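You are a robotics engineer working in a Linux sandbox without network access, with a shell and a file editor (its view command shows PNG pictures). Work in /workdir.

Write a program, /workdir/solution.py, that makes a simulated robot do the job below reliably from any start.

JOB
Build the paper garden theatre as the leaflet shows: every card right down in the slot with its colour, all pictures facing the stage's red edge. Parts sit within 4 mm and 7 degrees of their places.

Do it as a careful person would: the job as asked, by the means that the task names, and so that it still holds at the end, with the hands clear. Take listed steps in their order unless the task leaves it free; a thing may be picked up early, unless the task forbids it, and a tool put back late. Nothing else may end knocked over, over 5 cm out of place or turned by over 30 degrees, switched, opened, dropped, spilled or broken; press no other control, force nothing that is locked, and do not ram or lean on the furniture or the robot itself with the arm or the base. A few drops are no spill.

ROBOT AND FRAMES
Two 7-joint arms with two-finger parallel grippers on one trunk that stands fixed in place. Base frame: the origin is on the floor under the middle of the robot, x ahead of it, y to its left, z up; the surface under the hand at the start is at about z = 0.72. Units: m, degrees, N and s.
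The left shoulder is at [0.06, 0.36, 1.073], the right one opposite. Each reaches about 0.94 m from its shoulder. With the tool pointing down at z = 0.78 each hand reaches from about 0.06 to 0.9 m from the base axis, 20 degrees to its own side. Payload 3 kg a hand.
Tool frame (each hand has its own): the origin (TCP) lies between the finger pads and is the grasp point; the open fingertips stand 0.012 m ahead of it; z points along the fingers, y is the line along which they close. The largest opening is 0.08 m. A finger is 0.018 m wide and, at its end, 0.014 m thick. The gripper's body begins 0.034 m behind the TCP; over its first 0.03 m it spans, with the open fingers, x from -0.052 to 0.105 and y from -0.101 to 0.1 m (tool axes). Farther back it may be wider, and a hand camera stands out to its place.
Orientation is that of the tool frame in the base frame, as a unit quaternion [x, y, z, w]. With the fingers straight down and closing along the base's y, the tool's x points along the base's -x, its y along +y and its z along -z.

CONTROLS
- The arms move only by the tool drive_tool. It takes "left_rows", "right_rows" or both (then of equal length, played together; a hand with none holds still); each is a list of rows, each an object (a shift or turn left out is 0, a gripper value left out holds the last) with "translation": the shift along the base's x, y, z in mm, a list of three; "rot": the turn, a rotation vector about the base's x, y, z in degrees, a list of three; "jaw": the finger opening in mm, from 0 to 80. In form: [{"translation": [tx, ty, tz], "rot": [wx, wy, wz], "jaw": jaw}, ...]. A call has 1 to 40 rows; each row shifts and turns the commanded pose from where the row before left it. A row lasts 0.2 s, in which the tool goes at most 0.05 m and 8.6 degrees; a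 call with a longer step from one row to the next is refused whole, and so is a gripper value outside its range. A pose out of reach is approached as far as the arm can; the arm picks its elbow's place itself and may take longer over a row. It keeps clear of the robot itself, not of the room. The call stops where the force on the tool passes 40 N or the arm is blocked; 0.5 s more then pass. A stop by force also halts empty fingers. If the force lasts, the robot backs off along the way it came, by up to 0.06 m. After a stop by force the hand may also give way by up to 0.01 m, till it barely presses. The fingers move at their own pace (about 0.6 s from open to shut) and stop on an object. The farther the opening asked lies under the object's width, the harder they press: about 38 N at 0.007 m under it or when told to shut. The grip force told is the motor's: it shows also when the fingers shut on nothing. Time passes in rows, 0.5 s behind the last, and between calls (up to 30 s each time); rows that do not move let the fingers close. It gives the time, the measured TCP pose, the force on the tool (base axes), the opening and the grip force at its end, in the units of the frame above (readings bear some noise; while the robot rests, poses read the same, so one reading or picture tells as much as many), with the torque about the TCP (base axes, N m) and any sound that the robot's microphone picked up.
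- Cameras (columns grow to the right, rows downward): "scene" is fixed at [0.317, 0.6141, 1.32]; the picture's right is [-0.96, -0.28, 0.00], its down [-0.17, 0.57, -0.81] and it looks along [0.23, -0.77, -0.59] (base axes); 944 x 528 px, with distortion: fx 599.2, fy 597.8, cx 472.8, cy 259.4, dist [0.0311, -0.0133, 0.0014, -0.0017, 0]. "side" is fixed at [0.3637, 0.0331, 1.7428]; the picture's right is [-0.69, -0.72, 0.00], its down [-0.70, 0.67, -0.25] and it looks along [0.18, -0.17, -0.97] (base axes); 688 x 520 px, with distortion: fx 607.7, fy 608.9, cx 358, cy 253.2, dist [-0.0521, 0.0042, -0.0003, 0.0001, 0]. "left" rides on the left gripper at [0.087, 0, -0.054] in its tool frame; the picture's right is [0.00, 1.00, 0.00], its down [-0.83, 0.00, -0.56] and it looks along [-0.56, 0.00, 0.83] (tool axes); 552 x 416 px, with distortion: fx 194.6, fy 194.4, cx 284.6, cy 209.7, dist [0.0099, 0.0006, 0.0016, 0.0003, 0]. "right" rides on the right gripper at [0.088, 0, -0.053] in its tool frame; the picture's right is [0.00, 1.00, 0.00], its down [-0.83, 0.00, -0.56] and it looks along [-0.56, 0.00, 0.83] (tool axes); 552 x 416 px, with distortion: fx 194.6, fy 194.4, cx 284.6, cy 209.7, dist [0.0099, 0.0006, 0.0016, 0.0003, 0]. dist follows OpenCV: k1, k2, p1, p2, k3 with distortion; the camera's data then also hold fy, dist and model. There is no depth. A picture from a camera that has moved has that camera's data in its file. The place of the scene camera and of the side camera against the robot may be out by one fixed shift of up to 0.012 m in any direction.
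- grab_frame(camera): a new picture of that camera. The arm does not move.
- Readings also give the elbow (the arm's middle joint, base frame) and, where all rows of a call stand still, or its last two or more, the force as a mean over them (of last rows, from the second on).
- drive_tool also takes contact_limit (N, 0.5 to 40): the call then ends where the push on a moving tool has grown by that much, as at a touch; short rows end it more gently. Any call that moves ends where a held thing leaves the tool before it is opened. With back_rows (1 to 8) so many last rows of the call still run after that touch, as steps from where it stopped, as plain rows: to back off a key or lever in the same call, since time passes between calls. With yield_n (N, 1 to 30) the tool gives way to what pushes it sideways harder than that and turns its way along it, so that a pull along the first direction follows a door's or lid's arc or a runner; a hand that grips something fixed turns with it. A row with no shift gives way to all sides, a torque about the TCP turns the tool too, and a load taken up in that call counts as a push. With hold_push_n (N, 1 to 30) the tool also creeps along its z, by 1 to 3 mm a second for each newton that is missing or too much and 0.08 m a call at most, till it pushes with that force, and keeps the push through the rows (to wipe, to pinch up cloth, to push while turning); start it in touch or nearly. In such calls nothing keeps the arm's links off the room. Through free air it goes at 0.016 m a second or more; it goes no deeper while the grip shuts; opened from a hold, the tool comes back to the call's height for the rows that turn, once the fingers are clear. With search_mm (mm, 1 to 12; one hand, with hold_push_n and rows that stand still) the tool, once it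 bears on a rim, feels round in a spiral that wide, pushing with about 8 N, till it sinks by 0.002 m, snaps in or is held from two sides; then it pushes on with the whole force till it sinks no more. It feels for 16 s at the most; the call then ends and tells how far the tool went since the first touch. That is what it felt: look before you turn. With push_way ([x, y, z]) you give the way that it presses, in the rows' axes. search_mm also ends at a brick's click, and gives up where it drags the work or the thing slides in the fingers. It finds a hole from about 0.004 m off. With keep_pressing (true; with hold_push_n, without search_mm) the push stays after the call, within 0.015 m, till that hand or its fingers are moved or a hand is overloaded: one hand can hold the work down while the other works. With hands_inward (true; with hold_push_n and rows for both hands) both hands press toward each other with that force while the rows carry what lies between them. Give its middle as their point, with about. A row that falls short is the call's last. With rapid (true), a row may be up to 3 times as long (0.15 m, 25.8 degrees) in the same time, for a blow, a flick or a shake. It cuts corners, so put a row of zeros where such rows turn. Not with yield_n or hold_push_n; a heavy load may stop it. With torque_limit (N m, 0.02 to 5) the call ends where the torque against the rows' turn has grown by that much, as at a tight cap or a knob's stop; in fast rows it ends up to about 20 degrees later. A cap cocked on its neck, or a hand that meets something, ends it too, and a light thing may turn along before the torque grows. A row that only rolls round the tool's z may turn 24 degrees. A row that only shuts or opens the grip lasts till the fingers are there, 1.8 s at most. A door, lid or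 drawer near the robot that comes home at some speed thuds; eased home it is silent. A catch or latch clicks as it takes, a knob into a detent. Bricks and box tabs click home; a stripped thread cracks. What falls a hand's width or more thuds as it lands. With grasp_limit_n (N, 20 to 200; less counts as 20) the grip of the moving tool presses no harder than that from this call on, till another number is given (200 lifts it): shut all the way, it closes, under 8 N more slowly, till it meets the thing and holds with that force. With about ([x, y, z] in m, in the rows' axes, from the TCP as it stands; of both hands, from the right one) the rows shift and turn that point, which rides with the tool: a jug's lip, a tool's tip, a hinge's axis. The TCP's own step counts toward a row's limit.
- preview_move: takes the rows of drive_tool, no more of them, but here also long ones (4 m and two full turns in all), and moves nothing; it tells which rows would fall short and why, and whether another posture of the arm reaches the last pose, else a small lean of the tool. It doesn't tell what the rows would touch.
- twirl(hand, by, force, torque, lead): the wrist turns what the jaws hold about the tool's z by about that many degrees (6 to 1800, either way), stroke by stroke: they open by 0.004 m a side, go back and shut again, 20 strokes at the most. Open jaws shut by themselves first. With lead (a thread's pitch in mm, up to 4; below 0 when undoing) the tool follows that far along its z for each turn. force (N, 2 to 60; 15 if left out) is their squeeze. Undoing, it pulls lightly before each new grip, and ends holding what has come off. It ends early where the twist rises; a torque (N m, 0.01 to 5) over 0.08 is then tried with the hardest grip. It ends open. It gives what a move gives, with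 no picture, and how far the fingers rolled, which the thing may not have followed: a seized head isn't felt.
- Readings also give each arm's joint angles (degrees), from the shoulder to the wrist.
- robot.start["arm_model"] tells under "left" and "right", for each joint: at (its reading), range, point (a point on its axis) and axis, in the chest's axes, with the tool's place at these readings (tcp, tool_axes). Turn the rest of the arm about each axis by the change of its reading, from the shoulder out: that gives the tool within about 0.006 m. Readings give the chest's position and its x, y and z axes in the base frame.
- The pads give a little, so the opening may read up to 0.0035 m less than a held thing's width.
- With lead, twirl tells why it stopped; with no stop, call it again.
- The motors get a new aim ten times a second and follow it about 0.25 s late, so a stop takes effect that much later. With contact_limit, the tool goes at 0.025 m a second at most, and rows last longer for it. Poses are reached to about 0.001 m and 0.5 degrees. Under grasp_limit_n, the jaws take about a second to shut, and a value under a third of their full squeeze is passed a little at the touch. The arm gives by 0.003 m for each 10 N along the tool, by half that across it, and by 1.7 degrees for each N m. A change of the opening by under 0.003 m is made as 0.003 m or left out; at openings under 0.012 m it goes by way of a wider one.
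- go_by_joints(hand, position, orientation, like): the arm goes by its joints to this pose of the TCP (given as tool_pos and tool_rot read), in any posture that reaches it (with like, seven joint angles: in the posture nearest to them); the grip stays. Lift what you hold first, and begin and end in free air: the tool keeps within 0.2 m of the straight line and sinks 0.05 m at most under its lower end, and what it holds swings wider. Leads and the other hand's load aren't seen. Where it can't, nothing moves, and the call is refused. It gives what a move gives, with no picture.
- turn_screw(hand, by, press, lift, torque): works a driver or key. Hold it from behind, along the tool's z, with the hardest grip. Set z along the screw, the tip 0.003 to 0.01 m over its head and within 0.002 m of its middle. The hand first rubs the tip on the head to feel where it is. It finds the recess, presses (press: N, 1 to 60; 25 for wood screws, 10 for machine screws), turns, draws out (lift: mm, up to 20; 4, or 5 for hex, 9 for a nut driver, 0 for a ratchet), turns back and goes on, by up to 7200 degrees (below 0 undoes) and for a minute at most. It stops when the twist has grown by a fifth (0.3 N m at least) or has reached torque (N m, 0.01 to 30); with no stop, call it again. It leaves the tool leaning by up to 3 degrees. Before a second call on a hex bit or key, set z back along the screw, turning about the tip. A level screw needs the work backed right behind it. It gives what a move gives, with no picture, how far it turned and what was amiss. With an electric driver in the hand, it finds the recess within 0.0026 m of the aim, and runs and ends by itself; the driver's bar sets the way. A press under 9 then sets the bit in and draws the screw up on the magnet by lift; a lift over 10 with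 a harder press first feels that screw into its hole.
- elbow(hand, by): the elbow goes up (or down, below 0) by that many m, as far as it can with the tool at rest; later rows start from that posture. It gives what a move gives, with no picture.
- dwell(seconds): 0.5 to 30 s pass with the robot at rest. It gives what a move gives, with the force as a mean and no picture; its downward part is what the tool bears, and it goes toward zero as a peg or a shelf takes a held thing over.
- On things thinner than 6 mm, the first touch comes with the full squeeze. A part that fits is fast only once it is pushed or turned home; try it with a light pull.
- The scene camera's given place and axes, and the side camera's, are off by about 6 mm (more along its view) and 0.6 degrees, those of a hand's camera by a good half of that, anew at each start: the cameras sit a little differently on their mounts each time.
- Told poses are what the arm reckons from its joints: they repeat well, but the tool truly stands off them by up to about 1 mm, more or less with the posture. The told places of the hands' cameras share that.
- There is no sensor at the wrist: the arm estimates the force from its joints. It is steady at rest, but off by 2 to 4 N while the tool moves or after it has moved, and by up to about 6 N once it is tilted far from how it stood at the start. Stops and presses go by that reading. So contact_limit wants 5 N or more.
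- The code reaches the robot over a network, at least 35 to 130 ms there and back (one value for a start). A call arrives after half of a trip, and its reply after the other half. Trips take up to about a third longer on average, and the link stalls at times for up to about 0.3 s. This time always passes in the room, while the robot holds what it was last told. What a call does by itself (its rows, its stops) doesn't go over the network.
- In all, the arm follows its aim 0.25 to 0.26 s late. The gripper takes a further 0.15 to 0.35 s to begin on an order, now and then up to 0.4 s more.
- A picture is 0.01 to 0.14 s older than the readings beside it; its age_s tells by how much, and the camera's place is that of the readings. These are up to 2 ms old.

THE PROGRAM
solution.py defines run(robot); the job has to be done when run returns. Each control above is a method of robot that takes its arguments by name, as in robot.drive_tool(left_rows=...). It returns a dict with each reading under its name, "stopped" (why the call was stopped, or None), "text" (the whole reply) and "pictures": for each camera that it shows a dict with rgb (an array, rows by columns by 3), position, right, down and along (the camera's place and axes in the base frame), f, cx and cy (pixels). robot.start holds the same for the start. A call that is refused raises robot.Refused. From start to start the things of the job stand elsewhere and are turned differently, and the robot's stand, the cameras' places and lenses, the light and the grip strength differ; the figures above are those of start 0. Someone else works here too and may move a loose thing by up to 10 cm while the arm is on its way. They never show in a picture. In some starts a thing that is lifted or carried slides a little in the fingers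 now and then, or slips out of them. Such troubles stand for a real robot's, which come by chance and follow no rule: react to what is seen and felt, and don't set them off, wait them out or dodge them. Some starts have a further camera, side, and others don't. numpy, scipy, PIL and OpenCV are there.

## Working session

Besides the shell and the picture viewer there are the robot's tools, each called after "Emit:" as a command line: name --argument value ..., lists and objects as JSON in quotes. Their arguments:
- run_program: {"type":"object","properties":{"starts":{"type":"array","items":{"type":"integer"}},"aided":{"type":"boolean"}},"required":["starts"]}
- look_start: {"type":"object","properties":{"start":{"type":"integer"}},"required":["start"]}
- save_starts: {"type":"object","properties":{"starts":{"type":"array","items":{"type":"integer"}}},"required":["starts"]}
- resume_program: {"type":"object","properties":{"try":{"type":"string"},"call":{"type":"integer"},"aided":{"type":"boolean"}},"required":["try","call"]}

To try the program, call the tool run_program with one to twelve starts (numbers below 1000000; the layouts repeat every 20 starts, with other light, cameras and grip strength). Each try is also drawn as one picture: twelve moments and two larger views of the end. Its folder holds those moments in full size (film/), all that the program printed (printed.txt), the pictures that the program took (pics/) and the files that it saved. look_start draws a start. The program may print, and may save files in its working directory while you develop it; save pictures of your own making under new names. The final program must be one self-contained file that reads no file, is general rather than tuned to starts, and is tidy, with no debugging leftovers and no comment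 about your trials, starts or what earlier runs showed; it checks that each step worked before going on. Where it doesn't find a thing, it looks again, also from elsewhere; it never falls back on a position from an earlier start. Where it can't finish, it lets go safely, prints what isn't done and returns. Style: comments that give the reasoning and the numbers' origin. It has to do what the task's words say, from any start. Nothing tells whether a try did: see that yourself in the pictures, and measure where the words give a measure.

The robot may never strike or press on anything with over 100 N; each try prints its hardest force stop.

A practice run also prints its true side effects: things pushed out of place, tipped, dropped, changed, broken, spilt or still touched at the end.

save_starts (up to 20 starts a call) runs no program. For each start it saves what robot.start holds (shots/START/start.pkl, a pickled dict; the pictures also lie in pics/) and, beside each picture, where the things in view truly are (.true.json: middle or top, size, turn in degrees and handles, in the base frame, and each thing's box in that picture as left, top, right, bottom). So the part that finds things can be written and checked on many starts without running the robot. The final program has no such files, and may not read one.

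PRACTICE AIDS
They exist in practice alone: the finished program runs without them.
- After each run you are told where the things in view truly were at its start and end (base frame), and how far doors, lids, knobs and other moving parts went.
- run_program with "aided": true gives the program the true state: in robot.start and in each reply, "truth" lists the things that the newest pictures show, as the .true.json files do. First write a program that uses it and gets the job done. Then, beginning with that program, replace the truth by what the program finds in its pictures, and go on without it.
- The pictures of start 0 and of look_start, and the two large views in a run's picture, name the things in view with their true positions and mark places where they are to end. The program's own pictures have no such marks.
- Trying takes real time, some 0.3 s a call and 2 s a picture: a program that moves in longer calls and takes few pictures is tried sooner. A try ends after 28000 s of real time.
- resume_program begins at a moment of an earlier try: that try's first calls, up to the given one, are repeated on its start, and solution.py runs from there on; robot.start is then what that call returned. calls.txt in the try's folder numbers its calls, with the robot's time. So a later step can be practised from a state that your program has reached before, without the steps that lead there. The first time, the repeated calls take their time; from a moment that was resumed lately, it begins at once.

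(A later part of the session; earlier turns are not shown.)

```bash
cd /workdir && cat src/g_crew.py
```

```text
# ---------------------------------------------------------------------------
# Moving about and looking
# ---------------------------------------------------------------------------

MARGIN = 12.0     # air round a hand and its load on the way
SAG = 12.0        # more of it under the load, which may hang lower than it was taken
STANDOFF = 55.0   # from here the fingers come straight in
# Seen from near by, a part has a merit of 0.6 to 1.2 and clutter less; from afar they overlap.
LIKELY, SURE, PLAIN = 0.35, 0.5, 0.7
# Edges agree by chance up to 0.25, so it takes more than that to believe in a move.
STAYED, MOVED = 0.25, 0.33


def cheapest(costs, extra, count=1):
    """The cheapest options and their totals. The slow extra cost is worked out only
    for as many as may still win by a clear step."""
    order = np.argsort(costs)[:np.isfinite(costs).sum()]
    totals = np.full(len(costs), np.inf)
    for batch in np.split(order, 60 * np.arange(1, 60) ** 2):
        if not len(batch) or (totals < costs[batch[0]] + 0.25).sum() >= count:
            break
        totals[batch] = costs[batch] + extra(batch)
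    best = np.argsort(totals)[:min(count, np.isfinite(totals).sum())]
    return best, totals[best]


class Crew:
    """Both hands in the room: they get about in it and measure what is there."""

    def __init__(self, robot):
        self.room = Room()
        self.hands = [Hand(robot, name) for name in ("right", "left")]
        self.hands[0].other, self.hands[1].other = self.hands[::-1]

    def holder_of(self, part):
        return next((hand for hand in self.hands if hand.part is part), None)

    def obstacles(self, hand):
        """All that a hand has to keep clear of, with the places where a lost part may be."""
        if self.room.stage.pose is None:
            return hand.other.solids()
        things = self.room.kit(hand.part) + self.room.furniture + hand.other.solids()
        for part in self.room.parts:
            if part.pose is None and part.last is not None:
                # A fallen part may stand anywhere near, so keep above its height there.
                zone = Block(-150, 150, -150, 150, -STAGE_HEIGHT, part.shape.span - TAB)
                x, y, _ = place(part.last, part.shape.middle)
                things.append(Thing("doubt", zone, shift(x, y, self.room.stage.pose[2, 3])))
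        # One that hasn't been seen yet may stand anywhere on the board.
        unseen = [part.shape.high[1] for part in self.room.parts if part.pose is None and part.last is None]
        if unseen:
            things.append(Thing("doubt", Block(*BOARD_X, *BOARD_Y, 0, max(unseen)),
                                self.room.stage.pose @ shift(z=-STAGE_HEIGHT)))
        return things

    def air(self, hand, tools, things=None, sag=SAG):
        """The room round a hand and its load at each of these poses."""
        movers = gripper(tools, hand.jaw)
        if hand.part:
            movers += [Thing("load", hand.part.shape, shift(z=-z) @ tools @ inverse(hand.grip))
                       for z in {0, sag}]
        return gaps(movers, self.obstacles(hand) if things is None else things, MARGIN)

    def way(self, hand, goal):
        """Legs to a pose: straight if that is free, else up, across and down, and if need
        be by way of the open space over the board's front."""
        def free(path, need, things=None):
            return (hand.usage(path).max() < limit and hand.arm_gap(path).min() >= min(apart - 5, 0)
                    and self.air(hand, path, things).min() >= need)

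        def across(first, last):
            return next((path for path in glides(first, last) if free(path, MARGIN)), None)

        def first_whole(ways):
            return next((legs for legs in ways if all(leg is not None for leg in legs)), None)

        start = hand.tool
        limit, apart = max(1.12, hand.usage(start).max() + 0.05), hand.arm_gap(np.array([start, goal])).min()
        snug = min(self.air(hand, goal[None])[0], 3.0) - 0.5
        rises, falls, tried = [start[None]], [goal[None]], None
        for level in min(start[2, 3], goal[2, 3]) + np.arange(0, 400, 10):
            rise = next(glides(start, shift(z=level - start[2, 3]) @ start))
            fall = next(glides(shift(z=level - goal[2, 3]) @ goal, goal))
            # Straight up is the way out of anywhere, unless the other hand is there.
            if level > start[2, 3] and free(rise, 2.0, hand.other.solids()):
                rises.append(rise)
            if level > goal[2, 3] and free(fall, snug):
                falls.append(fall)
            if tried != len(rises) + len(falls):
                tried, middle = len(rises) + len(falls), across(rises[-1][-1], falls[-1][0])
                if middle is not None:
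                    return [rises[-1], middle, falls[-1]]
        spots = place(self.room.stage.pose if self.room.stage.pose is not None else hand.rest,
                      grid([-130, -230], hand.side * np.array([0, 150, 300]), [180, 260]))
        for spot, like in itertools.product(spots, (start, goal)):
            via = pose(spot, like[:3, :3])
            there = first_whole([rise, across(rise[-1], via)] for rise in rises[::-4])
            onward = there and first_whole([across(via, fall[0]), fall] for fall in falls[::-4])
            if onward:
                return there + onward
        raise NoWay(f"the {hand.name} hand has no free way")

    def glide(self, hand, path, **options):
        """Follow a path through the air, and back off if something is met."""
        before = hand.force
        stopped = hand.follow(path, 25.0 if hand.part else 40.0, **options)
        # The board slides at 15 N, long before the robot would stop by itself.
        if stopped or norm(hand.force - before) > 11:
            passed = np.argmin(distance_between(path, hand.tool) + angle_between(path, hand.tool))
            hand.move(path[max(passed - 5, 0)], pace=12.0)
            raise Trouble(f"the {hand.name} hand met something on its way")

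    def draw_back(self, hand):
        """Get out of a tight spot, as beside the other hand, by a short straight move."""
        def room(path):
            return np.minimum(self.air(hand, path), MARGIN + hand.arm_gap(path) / 4)

        ways = unit(grid(*[[0, -1, 1]] * 3))
        paths = [np.linspace(hand.tool, pose(70 * way) @ hand.tool, 20) for way in ways]
        now, limit = room(hand.tool[None])[0], max(1.12, hand.usage(hand.tool).max() + 0.05)
        gains = [room(path).mean() if room(path).min() > now - 1 and hand.usage(path).max() < limit
                 else -np.inf for path in paths]
        if max(gains) > now + 0.5:
            self.glide(hand, paths[np.argmax(gains)])

    def go(self, hand, goal):
        """Go the free way to a pose; tells whether the arm got there."""
        try:
            paths = self.way(hand, goal)
        except NoWay:
            self.draw_back(hand)
            paths = self.way(hand, goal)
        legs = []
        for path in paths:
            # After each eighth of a turn the elbow is seen to.
            turned = angle_between(path[1:], path[:-1]).sum()
            cuts = np.linspace(0, len(path) - 1, 2 + int(turned / 50)).astype(int)
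            legs += [path[a:b + 1] for a, b in zip(cuts, cuts[1:]) if b > a]
        for path in legs:
            for _ in range(3):
                if distance_between(hand.tool, path[-1]) < 2.5 and angle_between(hand.tool, path[-1]) < 1:
                    break
                # Rows count from the commanded pose, so the start's small error goes along.
                self.glide(hand, path, still=2 * (path is legs[-1]))
                hand.tuck_elbow()
                path = next(glides(hand.tool, path[-1]))
            else:
                return False
        return True

    def unwind(self, hand):
        """Bring the arm back to an easy posture, from as high up as that needs."""
        for _ in range(4):
            path = hand.unwinding()
            if self.air(hand, path).min() >= MARGIN:
                for first in range(0, len(path) - 1, 20):
                    self.glide(hand, path[first:first + 21])
                return True
            rise = next(glides(hand.tool, shift(z=35) @ hand.tool))
            if self.air(hand, rise, hand.other.solids()).min() < 2:
                break
            self.glide(hand, rise)
        return False

    def travel(self, hand, goal):
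        """Go to a pose, by way of an easier posture if the arm has wound itself up."""
        arrived = self.go(hand, goal)
        if hand.is_wound_up() and self.unwind(hand):
            arrived = self.go(hand, goal)
        if not arrived:
            raise NoWay(f"the {hand.name} hand doesn't get there")

    def park(self, hand):
        self.travel(hand, hand.rest)

    def meeting(self, part, hand, grip, other_grip):
        """Where a hand can hold a part out to the other one with ease, low over the free
        front of the board, each pointing toward the other; with what that costs."""
        right, left = (grip, other_grip)[::-hand.side]
        across = unit(right[:3, 2] - left[:3, 2])
        down = unit(right[:3, 2] + left[:3, 2] + 0.01 * np.cross(across, right[:3, 1] + 0.1 * right[:3, 0]))
        frame = pose((right[:3, 3] + left[:3, 3]) / 2, np.c_[np.cross(down, across), across, -down])
        y, z, yaw, roll, pitch = grid([0, -50, 50], [130, 170, 210, 250], [0, -25, 25], [0, -20, 20],
                                      np.arange(0, 360, 20)).T
        spots = place(self.room.stage.pose, np.c_[0 * y - 125, y, z])
        spots[:, 0] = np.maximum(spots[:, 0], 470)   # nearer, the arms are in each other's way
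        poses = pose(spots) @ turn(z=yaw) @ turn(x=roll) @ turn(y=pitch) @ inverse(frame)
        costs = z / 300 + sum(np.maximum(who.strain(poses @ g), who.strain(poses @ g @ shift(z=-STANDOFF)))
                              for who, g in ((hand, grip), (hand.other, other_grip)))

        def cramped(i):
            movers = gripper(poses[i] @ grip, 80) + gripper(poses[i] @ other_grip, 80)
            air = gaps(movers + [Thing("load", part.shape, poses[i])],
                       self.room.kit(part) + self.room.furniture, MARGIN + SAG)
            return np.where(air < MARGIN + SAG, np.inf, 0)

        best, total = cheapest(costs, cramped)
        return (poses[best[0]], total[0]) if len(best) else (None, np.inf)

    def open_ground(self, hand, part, where, grip, width):
        """The tool's best pose, if it has one, to put a part onto the board's free front at the
        slope that it has at 'where'. It is turned too, so that it never ends just as it lay."""
        y, yaw = grid([0, -30, 30], np.arange(-160, 181, 20)).T
        solids = gripper(where @ grip, opening(width)) + [Thing("card", part.shape, where)]
        lowest = min(place(solid.pose, solid.shape.skin)[:, 2].min() for solid in solids)
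        spots = place(self.room.stage.pose, np.c_[0 * y - 150, y, 0 * y - STAGE_HEIGHT])
        moves = pose(spots) @ turn(z=yaw) @ shift(*-place(where, part.shape.middle)[:2], -lowest)
        tools = moves @ where @ grip
        costs = np.maximum(hand.strain(tools), hand.strain(shift(z=2 * LIFT) @ tools))

        def cramped(i):
            movers = [Thing(solid.name, solid.shape, moves[i] @ solid.pose) for solid in solids]
            return crowding(gaps(movers, self.room.kit(part)) - 3)

        return list(tools[cheapest(costs + np.abs(y) / 50 + np.abs(np.abs(yaw) - 60) / 60, cramped)[0]])

    def view_from(self, hand, tool):
        self.travel(hand, tool)
        return hand.view()

    def views_from(self, hand, tools):
        """Views from those of these poses that the hand has the reach and the room for."""
        views = []
        for tool in tools:
            if np.isfinite(hand.strain(tool)) and self.air(hand, tool[None])[0] >= MARGIN:
                with contextlib.suppress(NoWay):
                    views.append(self.view_from(hand, tool))
        return views

    def screen(self, views, target, *more):
        """Mark in the views what other things hide of the target."""
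        return [view.cover(view.fixed + self.room.kit(target) + list(more)) for view in views]

    def views_of(self, hand, points, front, like, distance, count, target=None, earlier=()):
        """Views that show most of a flat patch, each from another side than the earlier
        ones, with the hand turned as nearly 'like' a given pose as may be."""
        bearing, slope = np.radians(grid(np.arange(0, 360, 20), np.arange(-45, 76, 15)).T)
        ways = np.c_[np.cos(slope) * np.cos(bearing), np.cos(slope) * np.sin(bearing), np.sin(slope)]
        ways, far = np.tile(ways, (3, 1)), np.repeat([1.0, 1.3, 1.7], len(ways))
        eyes = points.mean(0) + ways * (distance * far)[:, None]
        clear = open_lines(eyes, points, self.room.kit(target) + self.room.furniture + hand.other.solids())
        turns = np.r_[like[None], pointing(*grid(np.arange(0, 360, 30), [-20, 0, 20, 40]).T)][:, :3, :3]
        tools = pose(eyes[:, None] - turns @ hand.eye[:3, 3], turns)
        # The picture ends 54 degrees to the sides and 47 up; the fingers begin 19 degrees down.
        x, y, z = np.moveaxis(place(inverse(tools @ hand.eye), points), -1, 0)
        shown = (clear[:, None] & (np.abs(x) < 1.15 * z) & (y > -0.85 * z) & (y < 0.22 * z)).mean(-1)
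        eye, kind = np.nonzero((shown > 0.2) & (hand.arm_gap(tools) > 0))
        tools, facing = tools[eye, kind], ways[eye] @ front
        worth = shown[eye, kind] ** 2 * (0.2 + np.maximum(facing, -0.8 * facing)) / far[eye]
        costs = hand.strain(tools) / 5 + angle_between(tools, like) / 150 - np.log(worth)
        for view in earlier:
            costs += 2 * (arccos(ways[eye] @ unit(view.pose[:3, 3] - points.mean(0))) < 30)

        def crowded(i):
            """The robot holds back well before its hands touch."""
            return (np.where(self.air(hand, tools[i]) < MARGIN, np.inf, 2)
                    - gaps(gripper(tools[i], hand.jaw)[2:], hand.other.solids()[2:], 80) / 40)

        views = []
        for _ in range(count + 4):
            best, _ = cheapest(costs, crowded)
            if len(views) == count or not len(best):
                break
            try:
                views.append(self.view_from(hand, tools[best[0]]))
                costs[arccos(ways[eye] @ ways[eye[best[0]]]) < 40] = np.inf
            except NoWay:
                failed = tools[best[0]]
                costs[distance_between(tools, failed) + angle_between(tools, failed) < 120] = np.inf
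        if not views:
            raise NoWay(f"the {hand.name} hand finds no place to look from")
        return views

    def look(self, hand, part, where, like, earlier=()):
        """Two close views of a part that is taken to be at 'where'."""
        points = place(where, at_level(part.shape.edges["coarse"][0]))
        return self.views_of(hand, points, where[:3, 2], like, 85 + part.shape.span / 2, 2, part, earlier)

    def measure(self, part, views, guess):
        """The part's pose near a guess, or None where the views don't show it.

        Slots and holders are square to the stage and only let a card lean, and most fallen
        cards lie level. Where the views allow such a pose, it is more exact than a free one.
        """
        shape, views = part.shape, self.screen(views, part)
        fits, bonuses = [], []
        for start in (guess, climb(shape, [guess] * 4 + [upended(shape, guess)], views, 4.0)[0][0]):
            free = fit(shape, start, views, (5, 5, 5, 5, 5, 5))[0]
            fits.append(free)
            bonuses.append(0.0)
            near = start if start is guess else free
            own = inverse(self.room.stage.pose) @ near
            upward = np.eye(3)[np.abs(own[2, :3]).argmax()]
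            level = np.degrees(np.cross(upward * np.sign(upward @ own[2, :3]), own[2, :3]))
            squares = Rotation.from_matrix(own[:3, :3]).inv() * Rotation.create_group("O")
            square = squares[squares.magnitude().argmin()].as_rotvec(degrees=True)
            for change, turns, bonus in ((square, 0 * upward, 0.08), (square, np.eye(3)[0], 0.05),
                                         (level, upward, 0.04)):
                if norm(change) < 6:
                    neat = jiggled(shape, near, np.r_[0, 0, 0, change])
                    neat = climb(shape, [neat] * 2, views, np.r_[2, 2, 2, 2 * turns], (3, 2, 1, 0), 40)[0][0]
                    fits.append(fit(shape, neat, views, np.r_[5, 5, 5, 0.02 + 5 * turns], (3, 3, 3))[0])
                    bonuses.append(bonus)
        where = fits[np.argmax(merit(shape, np.array(fits), views, 1) + bonuses)]
        # Colour alone proves little: a big card covers much the same patch in many poses.
        stayed = distance_between(where, guess) < 3 and angle_between(where, guess) < 4
        if rate(shape, where[None], views)[0][0] < (STAYED if stayed else MOVED):
            return None
        # Most outlines are the same from behind.
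        if face_vote(shape, where, views) < -0.2:
            where = where @ turn(y=180)
        return where if merit(shape, where[None], views, 1)[0] > SURE else None

    def register(self, views, reach=36):
        """Measure the stage anew: the board is loose, and each posture has its own error. Its
        rows repeat every 30 mm, so the search goes at least that far. Tells whether it showed."""
        stage, views = self.room.stage, self.screen(views, self.room.stage)
        shifts = np.arange(-reach, reach + 1, 4)
        x, y, yaw = grid(shifts, shifts, np.arange(-reach // 12, reach // 12 + 1) * 3).T
        hopes = shortlist(stage.shape, [stage.pose @ shift(x, y) @ turn(z=yaw)], views, 4, 5, 15)
        hope = climb(stage.shape, hopes, views, np.array([3, 3, 0, 0, 0, 1.5]), (4, 3, 2, 1), 40)[0][0]
        near, far = (5, 4, 3, 3), (10, 8, 6, 5, 4, 3, 3)
        fits = np.array([fit(stage.shape, guess, views, (3, 3, 0.5, 0.02, 0.02, 1), reaches)[0]
                         for guess, reaches in ((stage.pose, near), (stage.pose, far), (hope, near))])
        margins = rate(stage.shape, fits, views)[0] - (STAYED, STAYED, MOVED)
        if margins.max() > 0:
            self.room.set_stage(fits[margins.argmax()])
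        return margins.max() > 0

    def check_stage(self, hand):
        """Look from high up whether the board has been moved."""
        points = place(self.room.stage.pose, at_level(self.room.stage.shape.spots, 60))
        self.register(self.views_of(hand, points, UP, hand.tool, 220, 2, self.room.stage), 120)

    def find_stage(self):
        """Search the table from high above all that stands on it."""
        shape, hand, views = self.room.stage.shape, self.hands[0], []
        places = shift(*grid(np.arange(380, 900, 6), np.arange(-450, 300, 6), [STAGE_TOP]).T)
        for pair in (((560, -280), (560, -20)), ((660, -150), (460, -150)), ((600, 100), (600, -400))):
            for spot in pair:
                view = self.view_from(hand, shift(*spot, 1060) @ pointing(0, -15))
                views.append(view.cover(view.fixed))
            spun = (places @ spin for spin in turn(z=np.arange(0, 360, 6)))
            hopes = shortlist(shape, spun, views[-2:], 4, 12, 15)
            hopes, merits = climb(shape, hopes, views, np.array([4, 4, 2, 0, 0, 3]))
            if merits[0] > 0.5:
                self.room.set_stage(hopes[0])
                return
        raise Trouble("the stage is not to be seen")

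    def circle_stage(self, hand):
        """Views of the stage with the hand spun and leant, all above the tallest card."""
        spot = place(self.room.stage.pose, (-10, 0, TALLEST + 31))
        outward = unit((spot - hand.shoulder) * (1, 1, 0))
        yaw = np.degrees(np.arctan2(outward[1], outward[0]))
        while dot(spot - hand.shoulder, outward) > 770:   # 40 mm short of full stretch
            spot -= 5 * outward
        tools = [pose(spot - back * outward + up * UP) @ pointing(yaw + spin, pitch)
                 for spin, pitch, back, up in ((-90, 0, 0, 0), (-45, 0, 50, 70), (0, 0, 0, 0), (0, 22, 50, 0),
                                               (0, -25, 70, 20), (45, 0, 50, 70), (90, 0, 0, 0))]
        views = self.views_from(hand, tools)
        if len(views) < 3:
            raise NoWay(f"the {hand.name} hand can't see the stage from enough sides")
        return views

    def calibrate(self, hand, views):
        """Find the camera's true mount, and its colour cast from the stage's green."""
        stage = self.room.stage
        # The second pass knows better what the fingers hide.
        for _ in range(2):
            hand.mount, where = hand_eye(stage.shape, stage.pose, self.screen(views, stage))
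            self.room.set_stage(where)
            for view in views:
                view.pose = view.anchor @ hand.mount
        spots, greens = at_level(stage.shape.spots), []
        for view in views:
            pixels, shows = view.project(place(inverse(view.pose) @ where, spots)[None])
            greens.append(view.chroma.at(pixels)[shows])
        hand.white = np.median(np.vstack(greens), 0) - chroma(LAWN)

    def sweep(self, hand, height, spin):
        """Views over this hand's half of the board."""
        spots = (-260, 170), (-160, 170), (-60, 170), (-60, 320), (-160, 320), (-260, 320)
        eyes = place(self.room.stage.pose, [(x + spin, (y + spin) * hand.side, height) for x, y in spots])
        axes = (self.room.stage.pose @ pointing(-spin * hand.side, 10))[:3, :3]
        return self.views_from(hand, pose(eyes - axes @ hand.eye[:3, 3], axes))

    def find_standing(self, group, views):
        """Find parts of one kind that stand on the board. The clearest is taken first, so
        that what it hides is known when the next is looked for. Returns the doubtful ones."""
        x, y, yaw = grid(np.arange(*BOARD_X, 5), np.arange(*BOARD_Y, 5), [0, 90]).T
        places = self.room.stage.pose @ shift(x, y, -STAGE_HEIGHT) @ turn(z=yaw) @ UPRIGHT
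        hopes = {part: places for part in group if part.pose is None}
        # Wherever a card stands, a holder hides its foot.
        holders = Thing("holders", Block(*BOARD_X, *BOARD_Y, 0, HOLDER + 2),
                        self.room.stage.pose @ shift(z=-STAGE_HEIGHT))
        while hopes:
            views, finds = self.screen(views, None, holders), {}
            for part, poses in hopes.items():
                feet = place(poses, (0, HOLDER / 2, 0))
                poses = poses[np.min([thing.shape.gap(place(inverse(thing.pose), feet))
                                      for thing in self.room.kit()], 0) > 15]
                merits = merit(part.shape, poses, views, 4)
                hopes[part] = poses[np.argsort(-merits)[:2000]]
                finds[part] = climb(part.shape, best_apart(part.shape, poses, merits, 8, 15), views,
                                    np.array([3, 0.5, 3, 0, 2, 0]), (4, 3, 2, 1, 0, 0), 30)
            part = max(finds, key=lambda part: finds[part][1][0])
            if finds[part][1][0] < LIKELY:
                break
            part.pose = finds[part][0][0]
            del hopes[part]
        # Cards of one kind look much alike, so deal the places out again, all at once.
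        found = [part for part in group if part.pose is not None]
        table = np.zeros((len(found), len(found)))
        for row, tenant in zip(table, found):
            self.screen(views, tenant, holders)
            row[:] = [merit(part.shape, tenant.pose[None], views, 1)[0] for part in found]
        deal = linear_sum_assignment(-table)[1]
        for where, index in zip([part.pose for part in found], deal):
            found[index].pose = where
        return [found[index] for row, index in zip(table, deal) if row[index] < PLAIN]

    def confirm(self, parts):
        """Take a close look at parts that may not be where they seem to be."""
        guesses, views = {part: part.pose for part in parts}, []
        for part in parts:
            part.pose = None
        for part, guess in guesses.items():
            hand = self.nearest_hand(guess[:3, 3])
            with contextlib.suppress(NoWay):
                close = self.look(hand, part, guess, hand.tool)
                part.pose, views = self.measure(part, close, guess), views + close
        return views

    def nearest_hand(self, point):
        """The hand to look at a place with, the other one being out of its way."""
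        hand = min(self.hands, key=lambda hand: norm(hand.shoulder - point))
        self.park(hand.other)
        return hand

    def survey(self):
        """Find the stage, calibrate both cameras and find the parts."""
        for hand in self.hands[::-1]:
            self.park(hand)
        self.find_stage()
        for hand in self.hands:
            self.calibrate(hand, self.circle_stage(hand))
            self.park(hand)
        # The big parts are found from high up; then it is safe to go low for the small ones.
        for kinds, height in ((("wide", "comb", "sign"), 217), (("figure",), 142)):
            views = []
            for spins in ((0, 45), (-30, 80)):
                if any(part.pose is None for part in self.room.of_kind(*kinds)):
                    for hand in self.hands:
                        self.park(hand.other)
                        views += [view for spin in spins for view in self.sweep(hand, height, spin)]
                    views += self.confirm([part for kind in kinds
                                           for part in self.find_standing(self.room.of_kind(kind), views)])
        for part in self.room.cards():
            self.room.add_holder(part)
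        for hand in self.hands:
            hand.set_jaw(opening(CARD))
        for part in self.room.parts:
            if part.pose is None:
                self.hunt(part)

    def search_near(self, part, centre, rounds):
        """Look for a fallen part round a place; tells whether it was found."""
        room, shape, hand = self.room, part.shape, self.nearest_hand(centre)
        spots = centre[:2] + grid(*[np.linspace(-1, 1, 7) * (35 + shape.radius)] * 2)
        patch, views = at_level(spots, room.stage.pose[2, 3] + shape.radius / 2), []
        facing, best, found = room.pose_of(part.seat)[:3, 2], SURE, None

        def fresh(views, *more):
            return [view.without(room.kit(part), *more) for view in self.screen(views, part)]

        for _ in range(rounds):
            # From above for a card that lies, and from before and behind for one that stands.
            for front in (UP, facing + UP / 4, -facing + UP / 4):
                views += self.views_of(hand, patch, front, hand.tool, 130 + shape.span / 2, 2, earlier=views)
            # The leaflet's pictures would lead the search astray, and among so many poses
            # some would win by lying where little can be told.
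            poses, merits = room.spot_fallen(part, centre, fresh(views, [room.leaflet], 0.6))
            likely = merits > LIKELY
            for guess in best_apart(shape, poses[likely], merits[likely], 4, shape.span / 3):
                close = self.look(hand, part, guess, hand.tool)
                where = self.measure(part, fresh(views + close), guess)
                # Only views that had no part in the choice can bear it out. If they don't,
                # they keep the next round from making the same choice.
                proof = 0 if where is None else merit(shape, where[None], fresh(close), 1)[0]
                if proof > best:
                    best, found = proof, where
                if best > PLAIN:
                    part.pose = found
                    return True
                views += close
        part.pose = found
        return found is not None

    def hunt(self, part):
        """Look for a lost part where it was last and where it slipped, then all over the board."""
        traces = [place(where, part.shape.middle) for where in (part.last, part.slipped) if where is not None]
        traces = traces[:1] + [trace for trace in traces[1:] if norm(trace - traces[0]) > 40]
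        tiles = place(self.room.stage.pose, grid([-130, 30], np.arange(-320, 321, 160), [0]))
        tiles = sorted(tiles, key=lambda tile: norm(tile - traces[-1]) if traces else 0)
        for centre, rounds in [(trace, 2) for trace in traces] + [(tile, 1) for tile in tiles]:
            with contextlib.suppress(NoWay):
                if self.search_near(part, centre, rounds):
                    return
        raise NoWay(f"the {part.name} is not to be found")
```

```bash
cd /workdir && cat src/h_route.py src/h_slide.py
```

```text
# ---------------------------------------------------------------------------
# Which hand takes a part how
# ---------------------------------------------------------------------------

LIFT = 25.0       # enough to be out of any slot
AWKWARD = 6.0     # a direct way that costs more may be worse than a hand-over
TIGHT = 2.0       # the least air round the fingers: twice what a measured place may be off

# One hand's hold on a part: one of the grips, the opening on the way to it, and where the
# other hand presents the part, if it comes from there.
Hold = namedtuple("Hold", "hand grip width reach span jaw meeting")


def crowding(air):
    """What it costs to have only so many mm of room."""
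    return np.where(air < TIGHT, np.inf, np.maximum(5.5 - air, 0) / 4)


class Site:
    """What each grip costs one hand where a part is taken or set. Loose things may be
    in the way, at the price of moving them first."""

    def __init__(self, hand, part, where, grips, fixed, loose=(), seating=False):
        # Out at arm's length a standing card may be tipped in the play of its slot. A wide
        # one jams in its holder then, so it may only be set that way.
        most = 9 if part.kind == "figure" else 4.5 * seating
        tips = np.unique(most * (where[2, 1] > 0.95) * np.linspace(-1, 1, 7))
        poses, self.spans = (grips.poses, grips.widths) if seating else (grips.reaches, grips.spans)
        tools = (where @ tipped(tips))[:, None] @ poses
        costs = np.full(tools.shape[:2], np.inf)
        usable = (tools[..., 2, 2] < 0.1) & ((self.spans == CARD) | (tips == 0)[:, None] & (not seating))
        costs[usable] = np.maximum(hand.strain(tools[usable]), hand.strain(shift(z=2 * LIFT) @ tools[usable]))
        costs += (1.5 * (tips != 0) + np.abs(tips) / max(most, 1))[:, None]
        # What has failed is tried in another way next time.
        for failure in hand.failures:
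            costs += 1.5 * ((distance_between(tools, failure) < 12) & (angle_between(tools, failure) < 15))
        choice = costs.argmin(0), np.arange(len(poses))
        self.tools, self.costs, self.tips = tools[choice], costs[choice], tips[choice[0]]
        self.widths, self.fixed, self.loose, self.seating = grips.widths, fixed, loose, seating
        self.jaws = opening(self.spans, self.tips, 0 if seating else part.shape.high[1])
        self.known = np.full(len(self.costs), np.nan)

    def solids(self, which):
        """The gripper at these grips, and on its ways to and from them."""
        # Fingertips that take a lying card are meant to touch what it lies on.
        tools = shift(z=3.0 * (self.spans[which] > CARD)) @ self.tools[which]
        stages = [tools, shift(z=LIFT / 2) @ tools, shift(z=LIFT) @ tools]
        if not self.seating:
            stages += [tools @ shift(z=-STANDOFF / 2), tools @ shift(z=-STANDOFF)]
        # Nothing else may get between the fingers as they close.
        jaws = np.r_[self.widths[which], np.tile(self.jaws[which], len(stages))]
        return gripper(np.concatenate([tools] + stages), jaws)

    def air(self, which, things):
        return gaps(self.solids(which), things, 5.5).reshape(-1, len(which)).min(0)

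    def crowding(self, which):
        new = which[np.isnan(self.known[which])]
        if len(new):
            self.known[new] = crowding(self.air(new, self.fixed))
        new = new[np.isfinite(self.known[new])]
        for thing in self.loose if len(new) else ():
            self.known[new] += np.minimum(crowding(self.air(new, [thing])), 4)
        return self.known[which]


class Route:
    """The holds that bring a part from where it is into a slot: one if that can be, else
    with one or two hand-overs, as for a card that lies flat and is first taken by its edges.
    Where it lies so cramped that the grips on it lead nowhere, the route ends at a stopover
    with more room. There are no holds if there is no way."""

    def __init__(self, crew, part, slot, grips, loose):
        self.crew, self.part, things = crew, part, crew.room.kit(part) + crew.room.furniture
        holder = crew.holder_of(part)
        if holder:
            grips = joined(firm_grips([holder.grip], [holder.width], [0.0]), grips)
        self.grips = grips
        fixed = [thing for thing in things if thing not in loose]
        self.picks = {hand: Site(hand, part, part.pose, grips, fixed, loose) for hand in crew.hands}
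        self.seats = {hand: Site(hand, part, crew.room.pose_of(slot), grips, things, seating=True)
                      for hand in crew.hands}
        if holder:
            # The grip that it has is the only first one, and costs nothing more.
            for pick in self.picks.values():
                pick.costs[:], pick.known[:], pick.tips[:] = np.inf, 0, 0
            self.picks[holder].costs[0] = 0
        ways = self.direct()
        if all(cost > AWKWARD for cost, _, _ in ways):
            # Among equals the first wins, so the cheapest hand-over goes first.
            ways += [(max(cost, AWKWARD), *way)
                     for cost, *way in sorted(self.handed_over(), key=lambda way: way[0])]
        if ways:
            (_, self.holds, self.tip), self.stopover = min(ways, key=lambda way: way[0]), None
        else:
            self.holds, self.stopover = next(self.stopovers(), ([], None))
        # The loose cards that are in the first hand's way, and the space that it needs.
        self.blockers, self.needed = [], []
        if self.holds and loose:
            pick = self.picks[self.holds[0].hand]
            first = np.argmin(np.abs(pick.tools - part.pose @ self.holds[0].reach).sum((1, 2)), keepdims=True)
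            self.blockers = [thing for thing in loose if pick.air(first, [thing])[0] < TIGHT]
            self.needed = [Thing("hand", solid.shape, where)
                           for solid in pick.solids(first) for where in solid.pose]

    def hold(self, hand, index, meeting=None):
        (grip, width, reach, span, _), pick = (values[index] for values in self.grips), self.picks[hand]
        if meeting is None:
            return Hold(hand, grip, width, tipped(pick.tips[index]) @ reach, span, pick.jaws[index], None)
        return Hold(hand, grip, width, reach, span, opening(span), meeting)

    def direct(self):
        """Each hand's best way to do it alone: the cost, the holds and the card's tip."""
        ways = []
        for hand, pick in self.picks.items():
            seat = self.seats[hand]
            best, total = cheapest(self.grips.costs + pick.costs + seat.costs,
                                   lambda i: pick.crowding(i) + seat.crowding(i))
            ways += [(cost, [self.hold(hand, i)], seat.tips[i]) for i, cost in zip(best, total)]
        return ways

    def varied(self, costs, extra, count):
        """The cheapest grips that clearly differ from each other, with their totals."""
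        costs, poses = costs.copy(), self.grips.reaches
        for _ in range(count):
            best, total = cheapest(costs, extra)
            if not len(best):
                return
            yield best[0], total[0]
            costs[(distance_between(poses, poses[best[0]]) < self.part.shape.span / 8)
                  & (angle_between(poses, poses[best[0]]) < 25)] = np.inf

    def sharing(self, hold, which):
        """What it costs to take these grips while the other hand has its hold."""
        poses, giver = self.grips.poses[which], opening(hold.width)
        takers = gripper(np.concatenate([poses, poses @ shift(z=-20)]), opening(CARD))
        air = gaps(takers, gripper(hold.grip, giver) + gripper(hold.grip @ shift(z=-20), giver), 10.0)
        return crowding(air.reshape(2, -1).min(0) - 2)

    def onward(self, hold, total, last):
        """Holds in which the other hand can take over, and then seat the part if it is the last."""
        hand, seat = hold.hand.other, self.seats[hold.hand.other]
        # Fingers that point the same way can't both be there.
        opposed = self.grips.poses[:, :3, 2] @ hold.grip[:3, 2] < 0.3
        costs = np.where(opposed & (self.grips.spans == CARD), self.grips.costs, np.inf)

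        def extra(which):
            return self.sharing(hold, which) + (seat.crowding(which) if last else 0)

        for index, cost in self.varied(costs + (seat.costs if last else 0), extra, 3 if last else 6):
            meeting, strain = self.crew.meeting(self.part, hold.hand, hold.grip, self.grips.poses[index])
            if meeting is not None:
                yield self.hold(hand, index, meeting), total + cost + strain / 2, seat.tips[index]

    def firsts(self):
        """Holds in which the part can be taken from where it is, cheapest first, with their costs."""
        firsts = [(self.hold(hand, index), cost) for hand, pick in self.picks.items()
                  for index, cost in self.varied(self.grips.costs + pick.costs, pick.crowding, 6)]
        return sorted(firsts, key=lambda first: first[1])

    def handed_over(self):
        """Ways with one hand-over or, if there are none, with two."""
        firsts = self.firsts()
        ways = [(total, [first, last], tip) for first, cost in firsts
                for last, total, tip in self.onward(first, cost, True)]
        for first, cost in firsts:
            ways = ways or [(total, [first, middle, last], tip)
                            for middle, more, _ in self.onward(first, cost, False)
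                            for last, total, tip in self.onward(middle, more, True)]
        return ways

    def stopovers(self):
        """Holds by the edges that carry the part to open ground, with the tool's pose there."""
        for first, _ in self.firsts():
            if first.width > CARD:
                for tool in self.crew.open_ground(first.hand, self.part, self.part.pose, first.grip, first.width):
                    yield [first], tool


# ---------------------------------------------------------------------------
# Ways to slide a card that can't be gripped where it is
# ---------------------------------------------------------------------------


def lies(part):
    """Whether a part slopes by less than about 30 degrees."""
    return abs(part.pose[2, 2]) > 0.85


def slides(room, part):
    """The level ways in which a card can be slid: any way if it lies, else in its own plane.
    With each go the best stroke and the room that the card has then."""
    shape, kit = part.shape, room.kit(part)
    level = part.pose[:3, 0] if abs(part.pose[2, 2]) > 0.99 else np.cross(UP, part.pose[:3, 2])
    foot = place(part.pose, shape.skin)[:, 2].min() + CARD
    higher = [thing for thing in kit if place(thing.pose, thing.shape.skin)[:, 2].max() > foot]
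    # After 38 mm a wide card's end sticks out by more than a finger's width.
    spacing, strokes = (30, np.arange(66)) if lies(part) else (180, np.arange(44))
    for way in place(turn(z=np.arange(0, 360, spacing)), unit(level * (1, 1, 0))):
        moved = pose(np.outer(strokes, way) + 1.5 * UP) @ part.pose
        airs = np.array([gaps([Thing("card", shape, moved)], [thing]) for thing in kit + room.furniture])
        # It may rub along what it touches now, stays on the board, and ends 5 mm short of the rest.
        aboard = room.board.shape.outside(place(inverse(room.board.pose) @ moved, shape.middle)) < 0
        free = np.cumprod((airs > np.where(airs[:, :1] < 2, -3, 0)).all(0) & (aboard | ~aboard[0])).sum() - 5
        if free > 15:
            apart = np.min([thing.shape.gap(place(inverse(thing.pose) @ moved[15:free], shape.skin))
                            for thing in higher], 0)
            gains = np.minimum(apart, 25).mean(1) / 2 + strokes[15:free] / 50
            yield way, 15 + gains.argmax(), gains.max()


def face_touches(part):
    """Shut fingers that press on a lying card, best near its middle, where it can't tip: their
    poses, where they come from, and their costs. If they lean, their lower edge touches."""
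    spots = place(part.pose, at_level(part.shape.spots, np.sign(part.pose[2, 2]) * CARD / 2))
    index, yaw, pitch = grid(np.arange(len(spots)), np.arange(0, 360, 30), [0, -25, 25]).T
    tools = pose(spots[index]) @ pointing(yaw, pitch) @ shift(-np.sign(pitch) * FINGER.faces[1], 0, -FINGERTIP)
    return tools, 20 * UP, (norm(spots - spots.mean(0)) / 15)[index]


def rim_touches(part, way):
    """Likewise for fingers that meet a steep card's rim with their last 4 mm. They come from
    40 mm before it, since they are 29 mm thick at their root."""
    points, _, _, walls = (values[::2] for values in part.shape.edges["fine"])
    rim = place(part.pose, at_level(points))[walls @ part.pose[:3, :2].T @ way < -0.5]
    index, aside, roll, lean, spin = grid(np.arange(len(rim)), [0, -4, 4, -7, 7], [0, -20, 20], [0, 30],
                                          np.arange(0, 360, 90)).T
    tools = (pose(rim[index], np.c_[way, np.cross(UP, way), UP]) @ shift(y=aside) @ turn(x=roll)
             @ turn(y=-lean) @ pointing(spin) @ shift(z=4 - FINGERTIP))
    # Pushed in line with its middle, a card slides and doesn't turn.
    levers = norm(np.cross(rim - place(part.pose, part.shape.middle), way))
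    return tools, -40 * way, levers[index] / 20 + np.abs(aside) / 10
```

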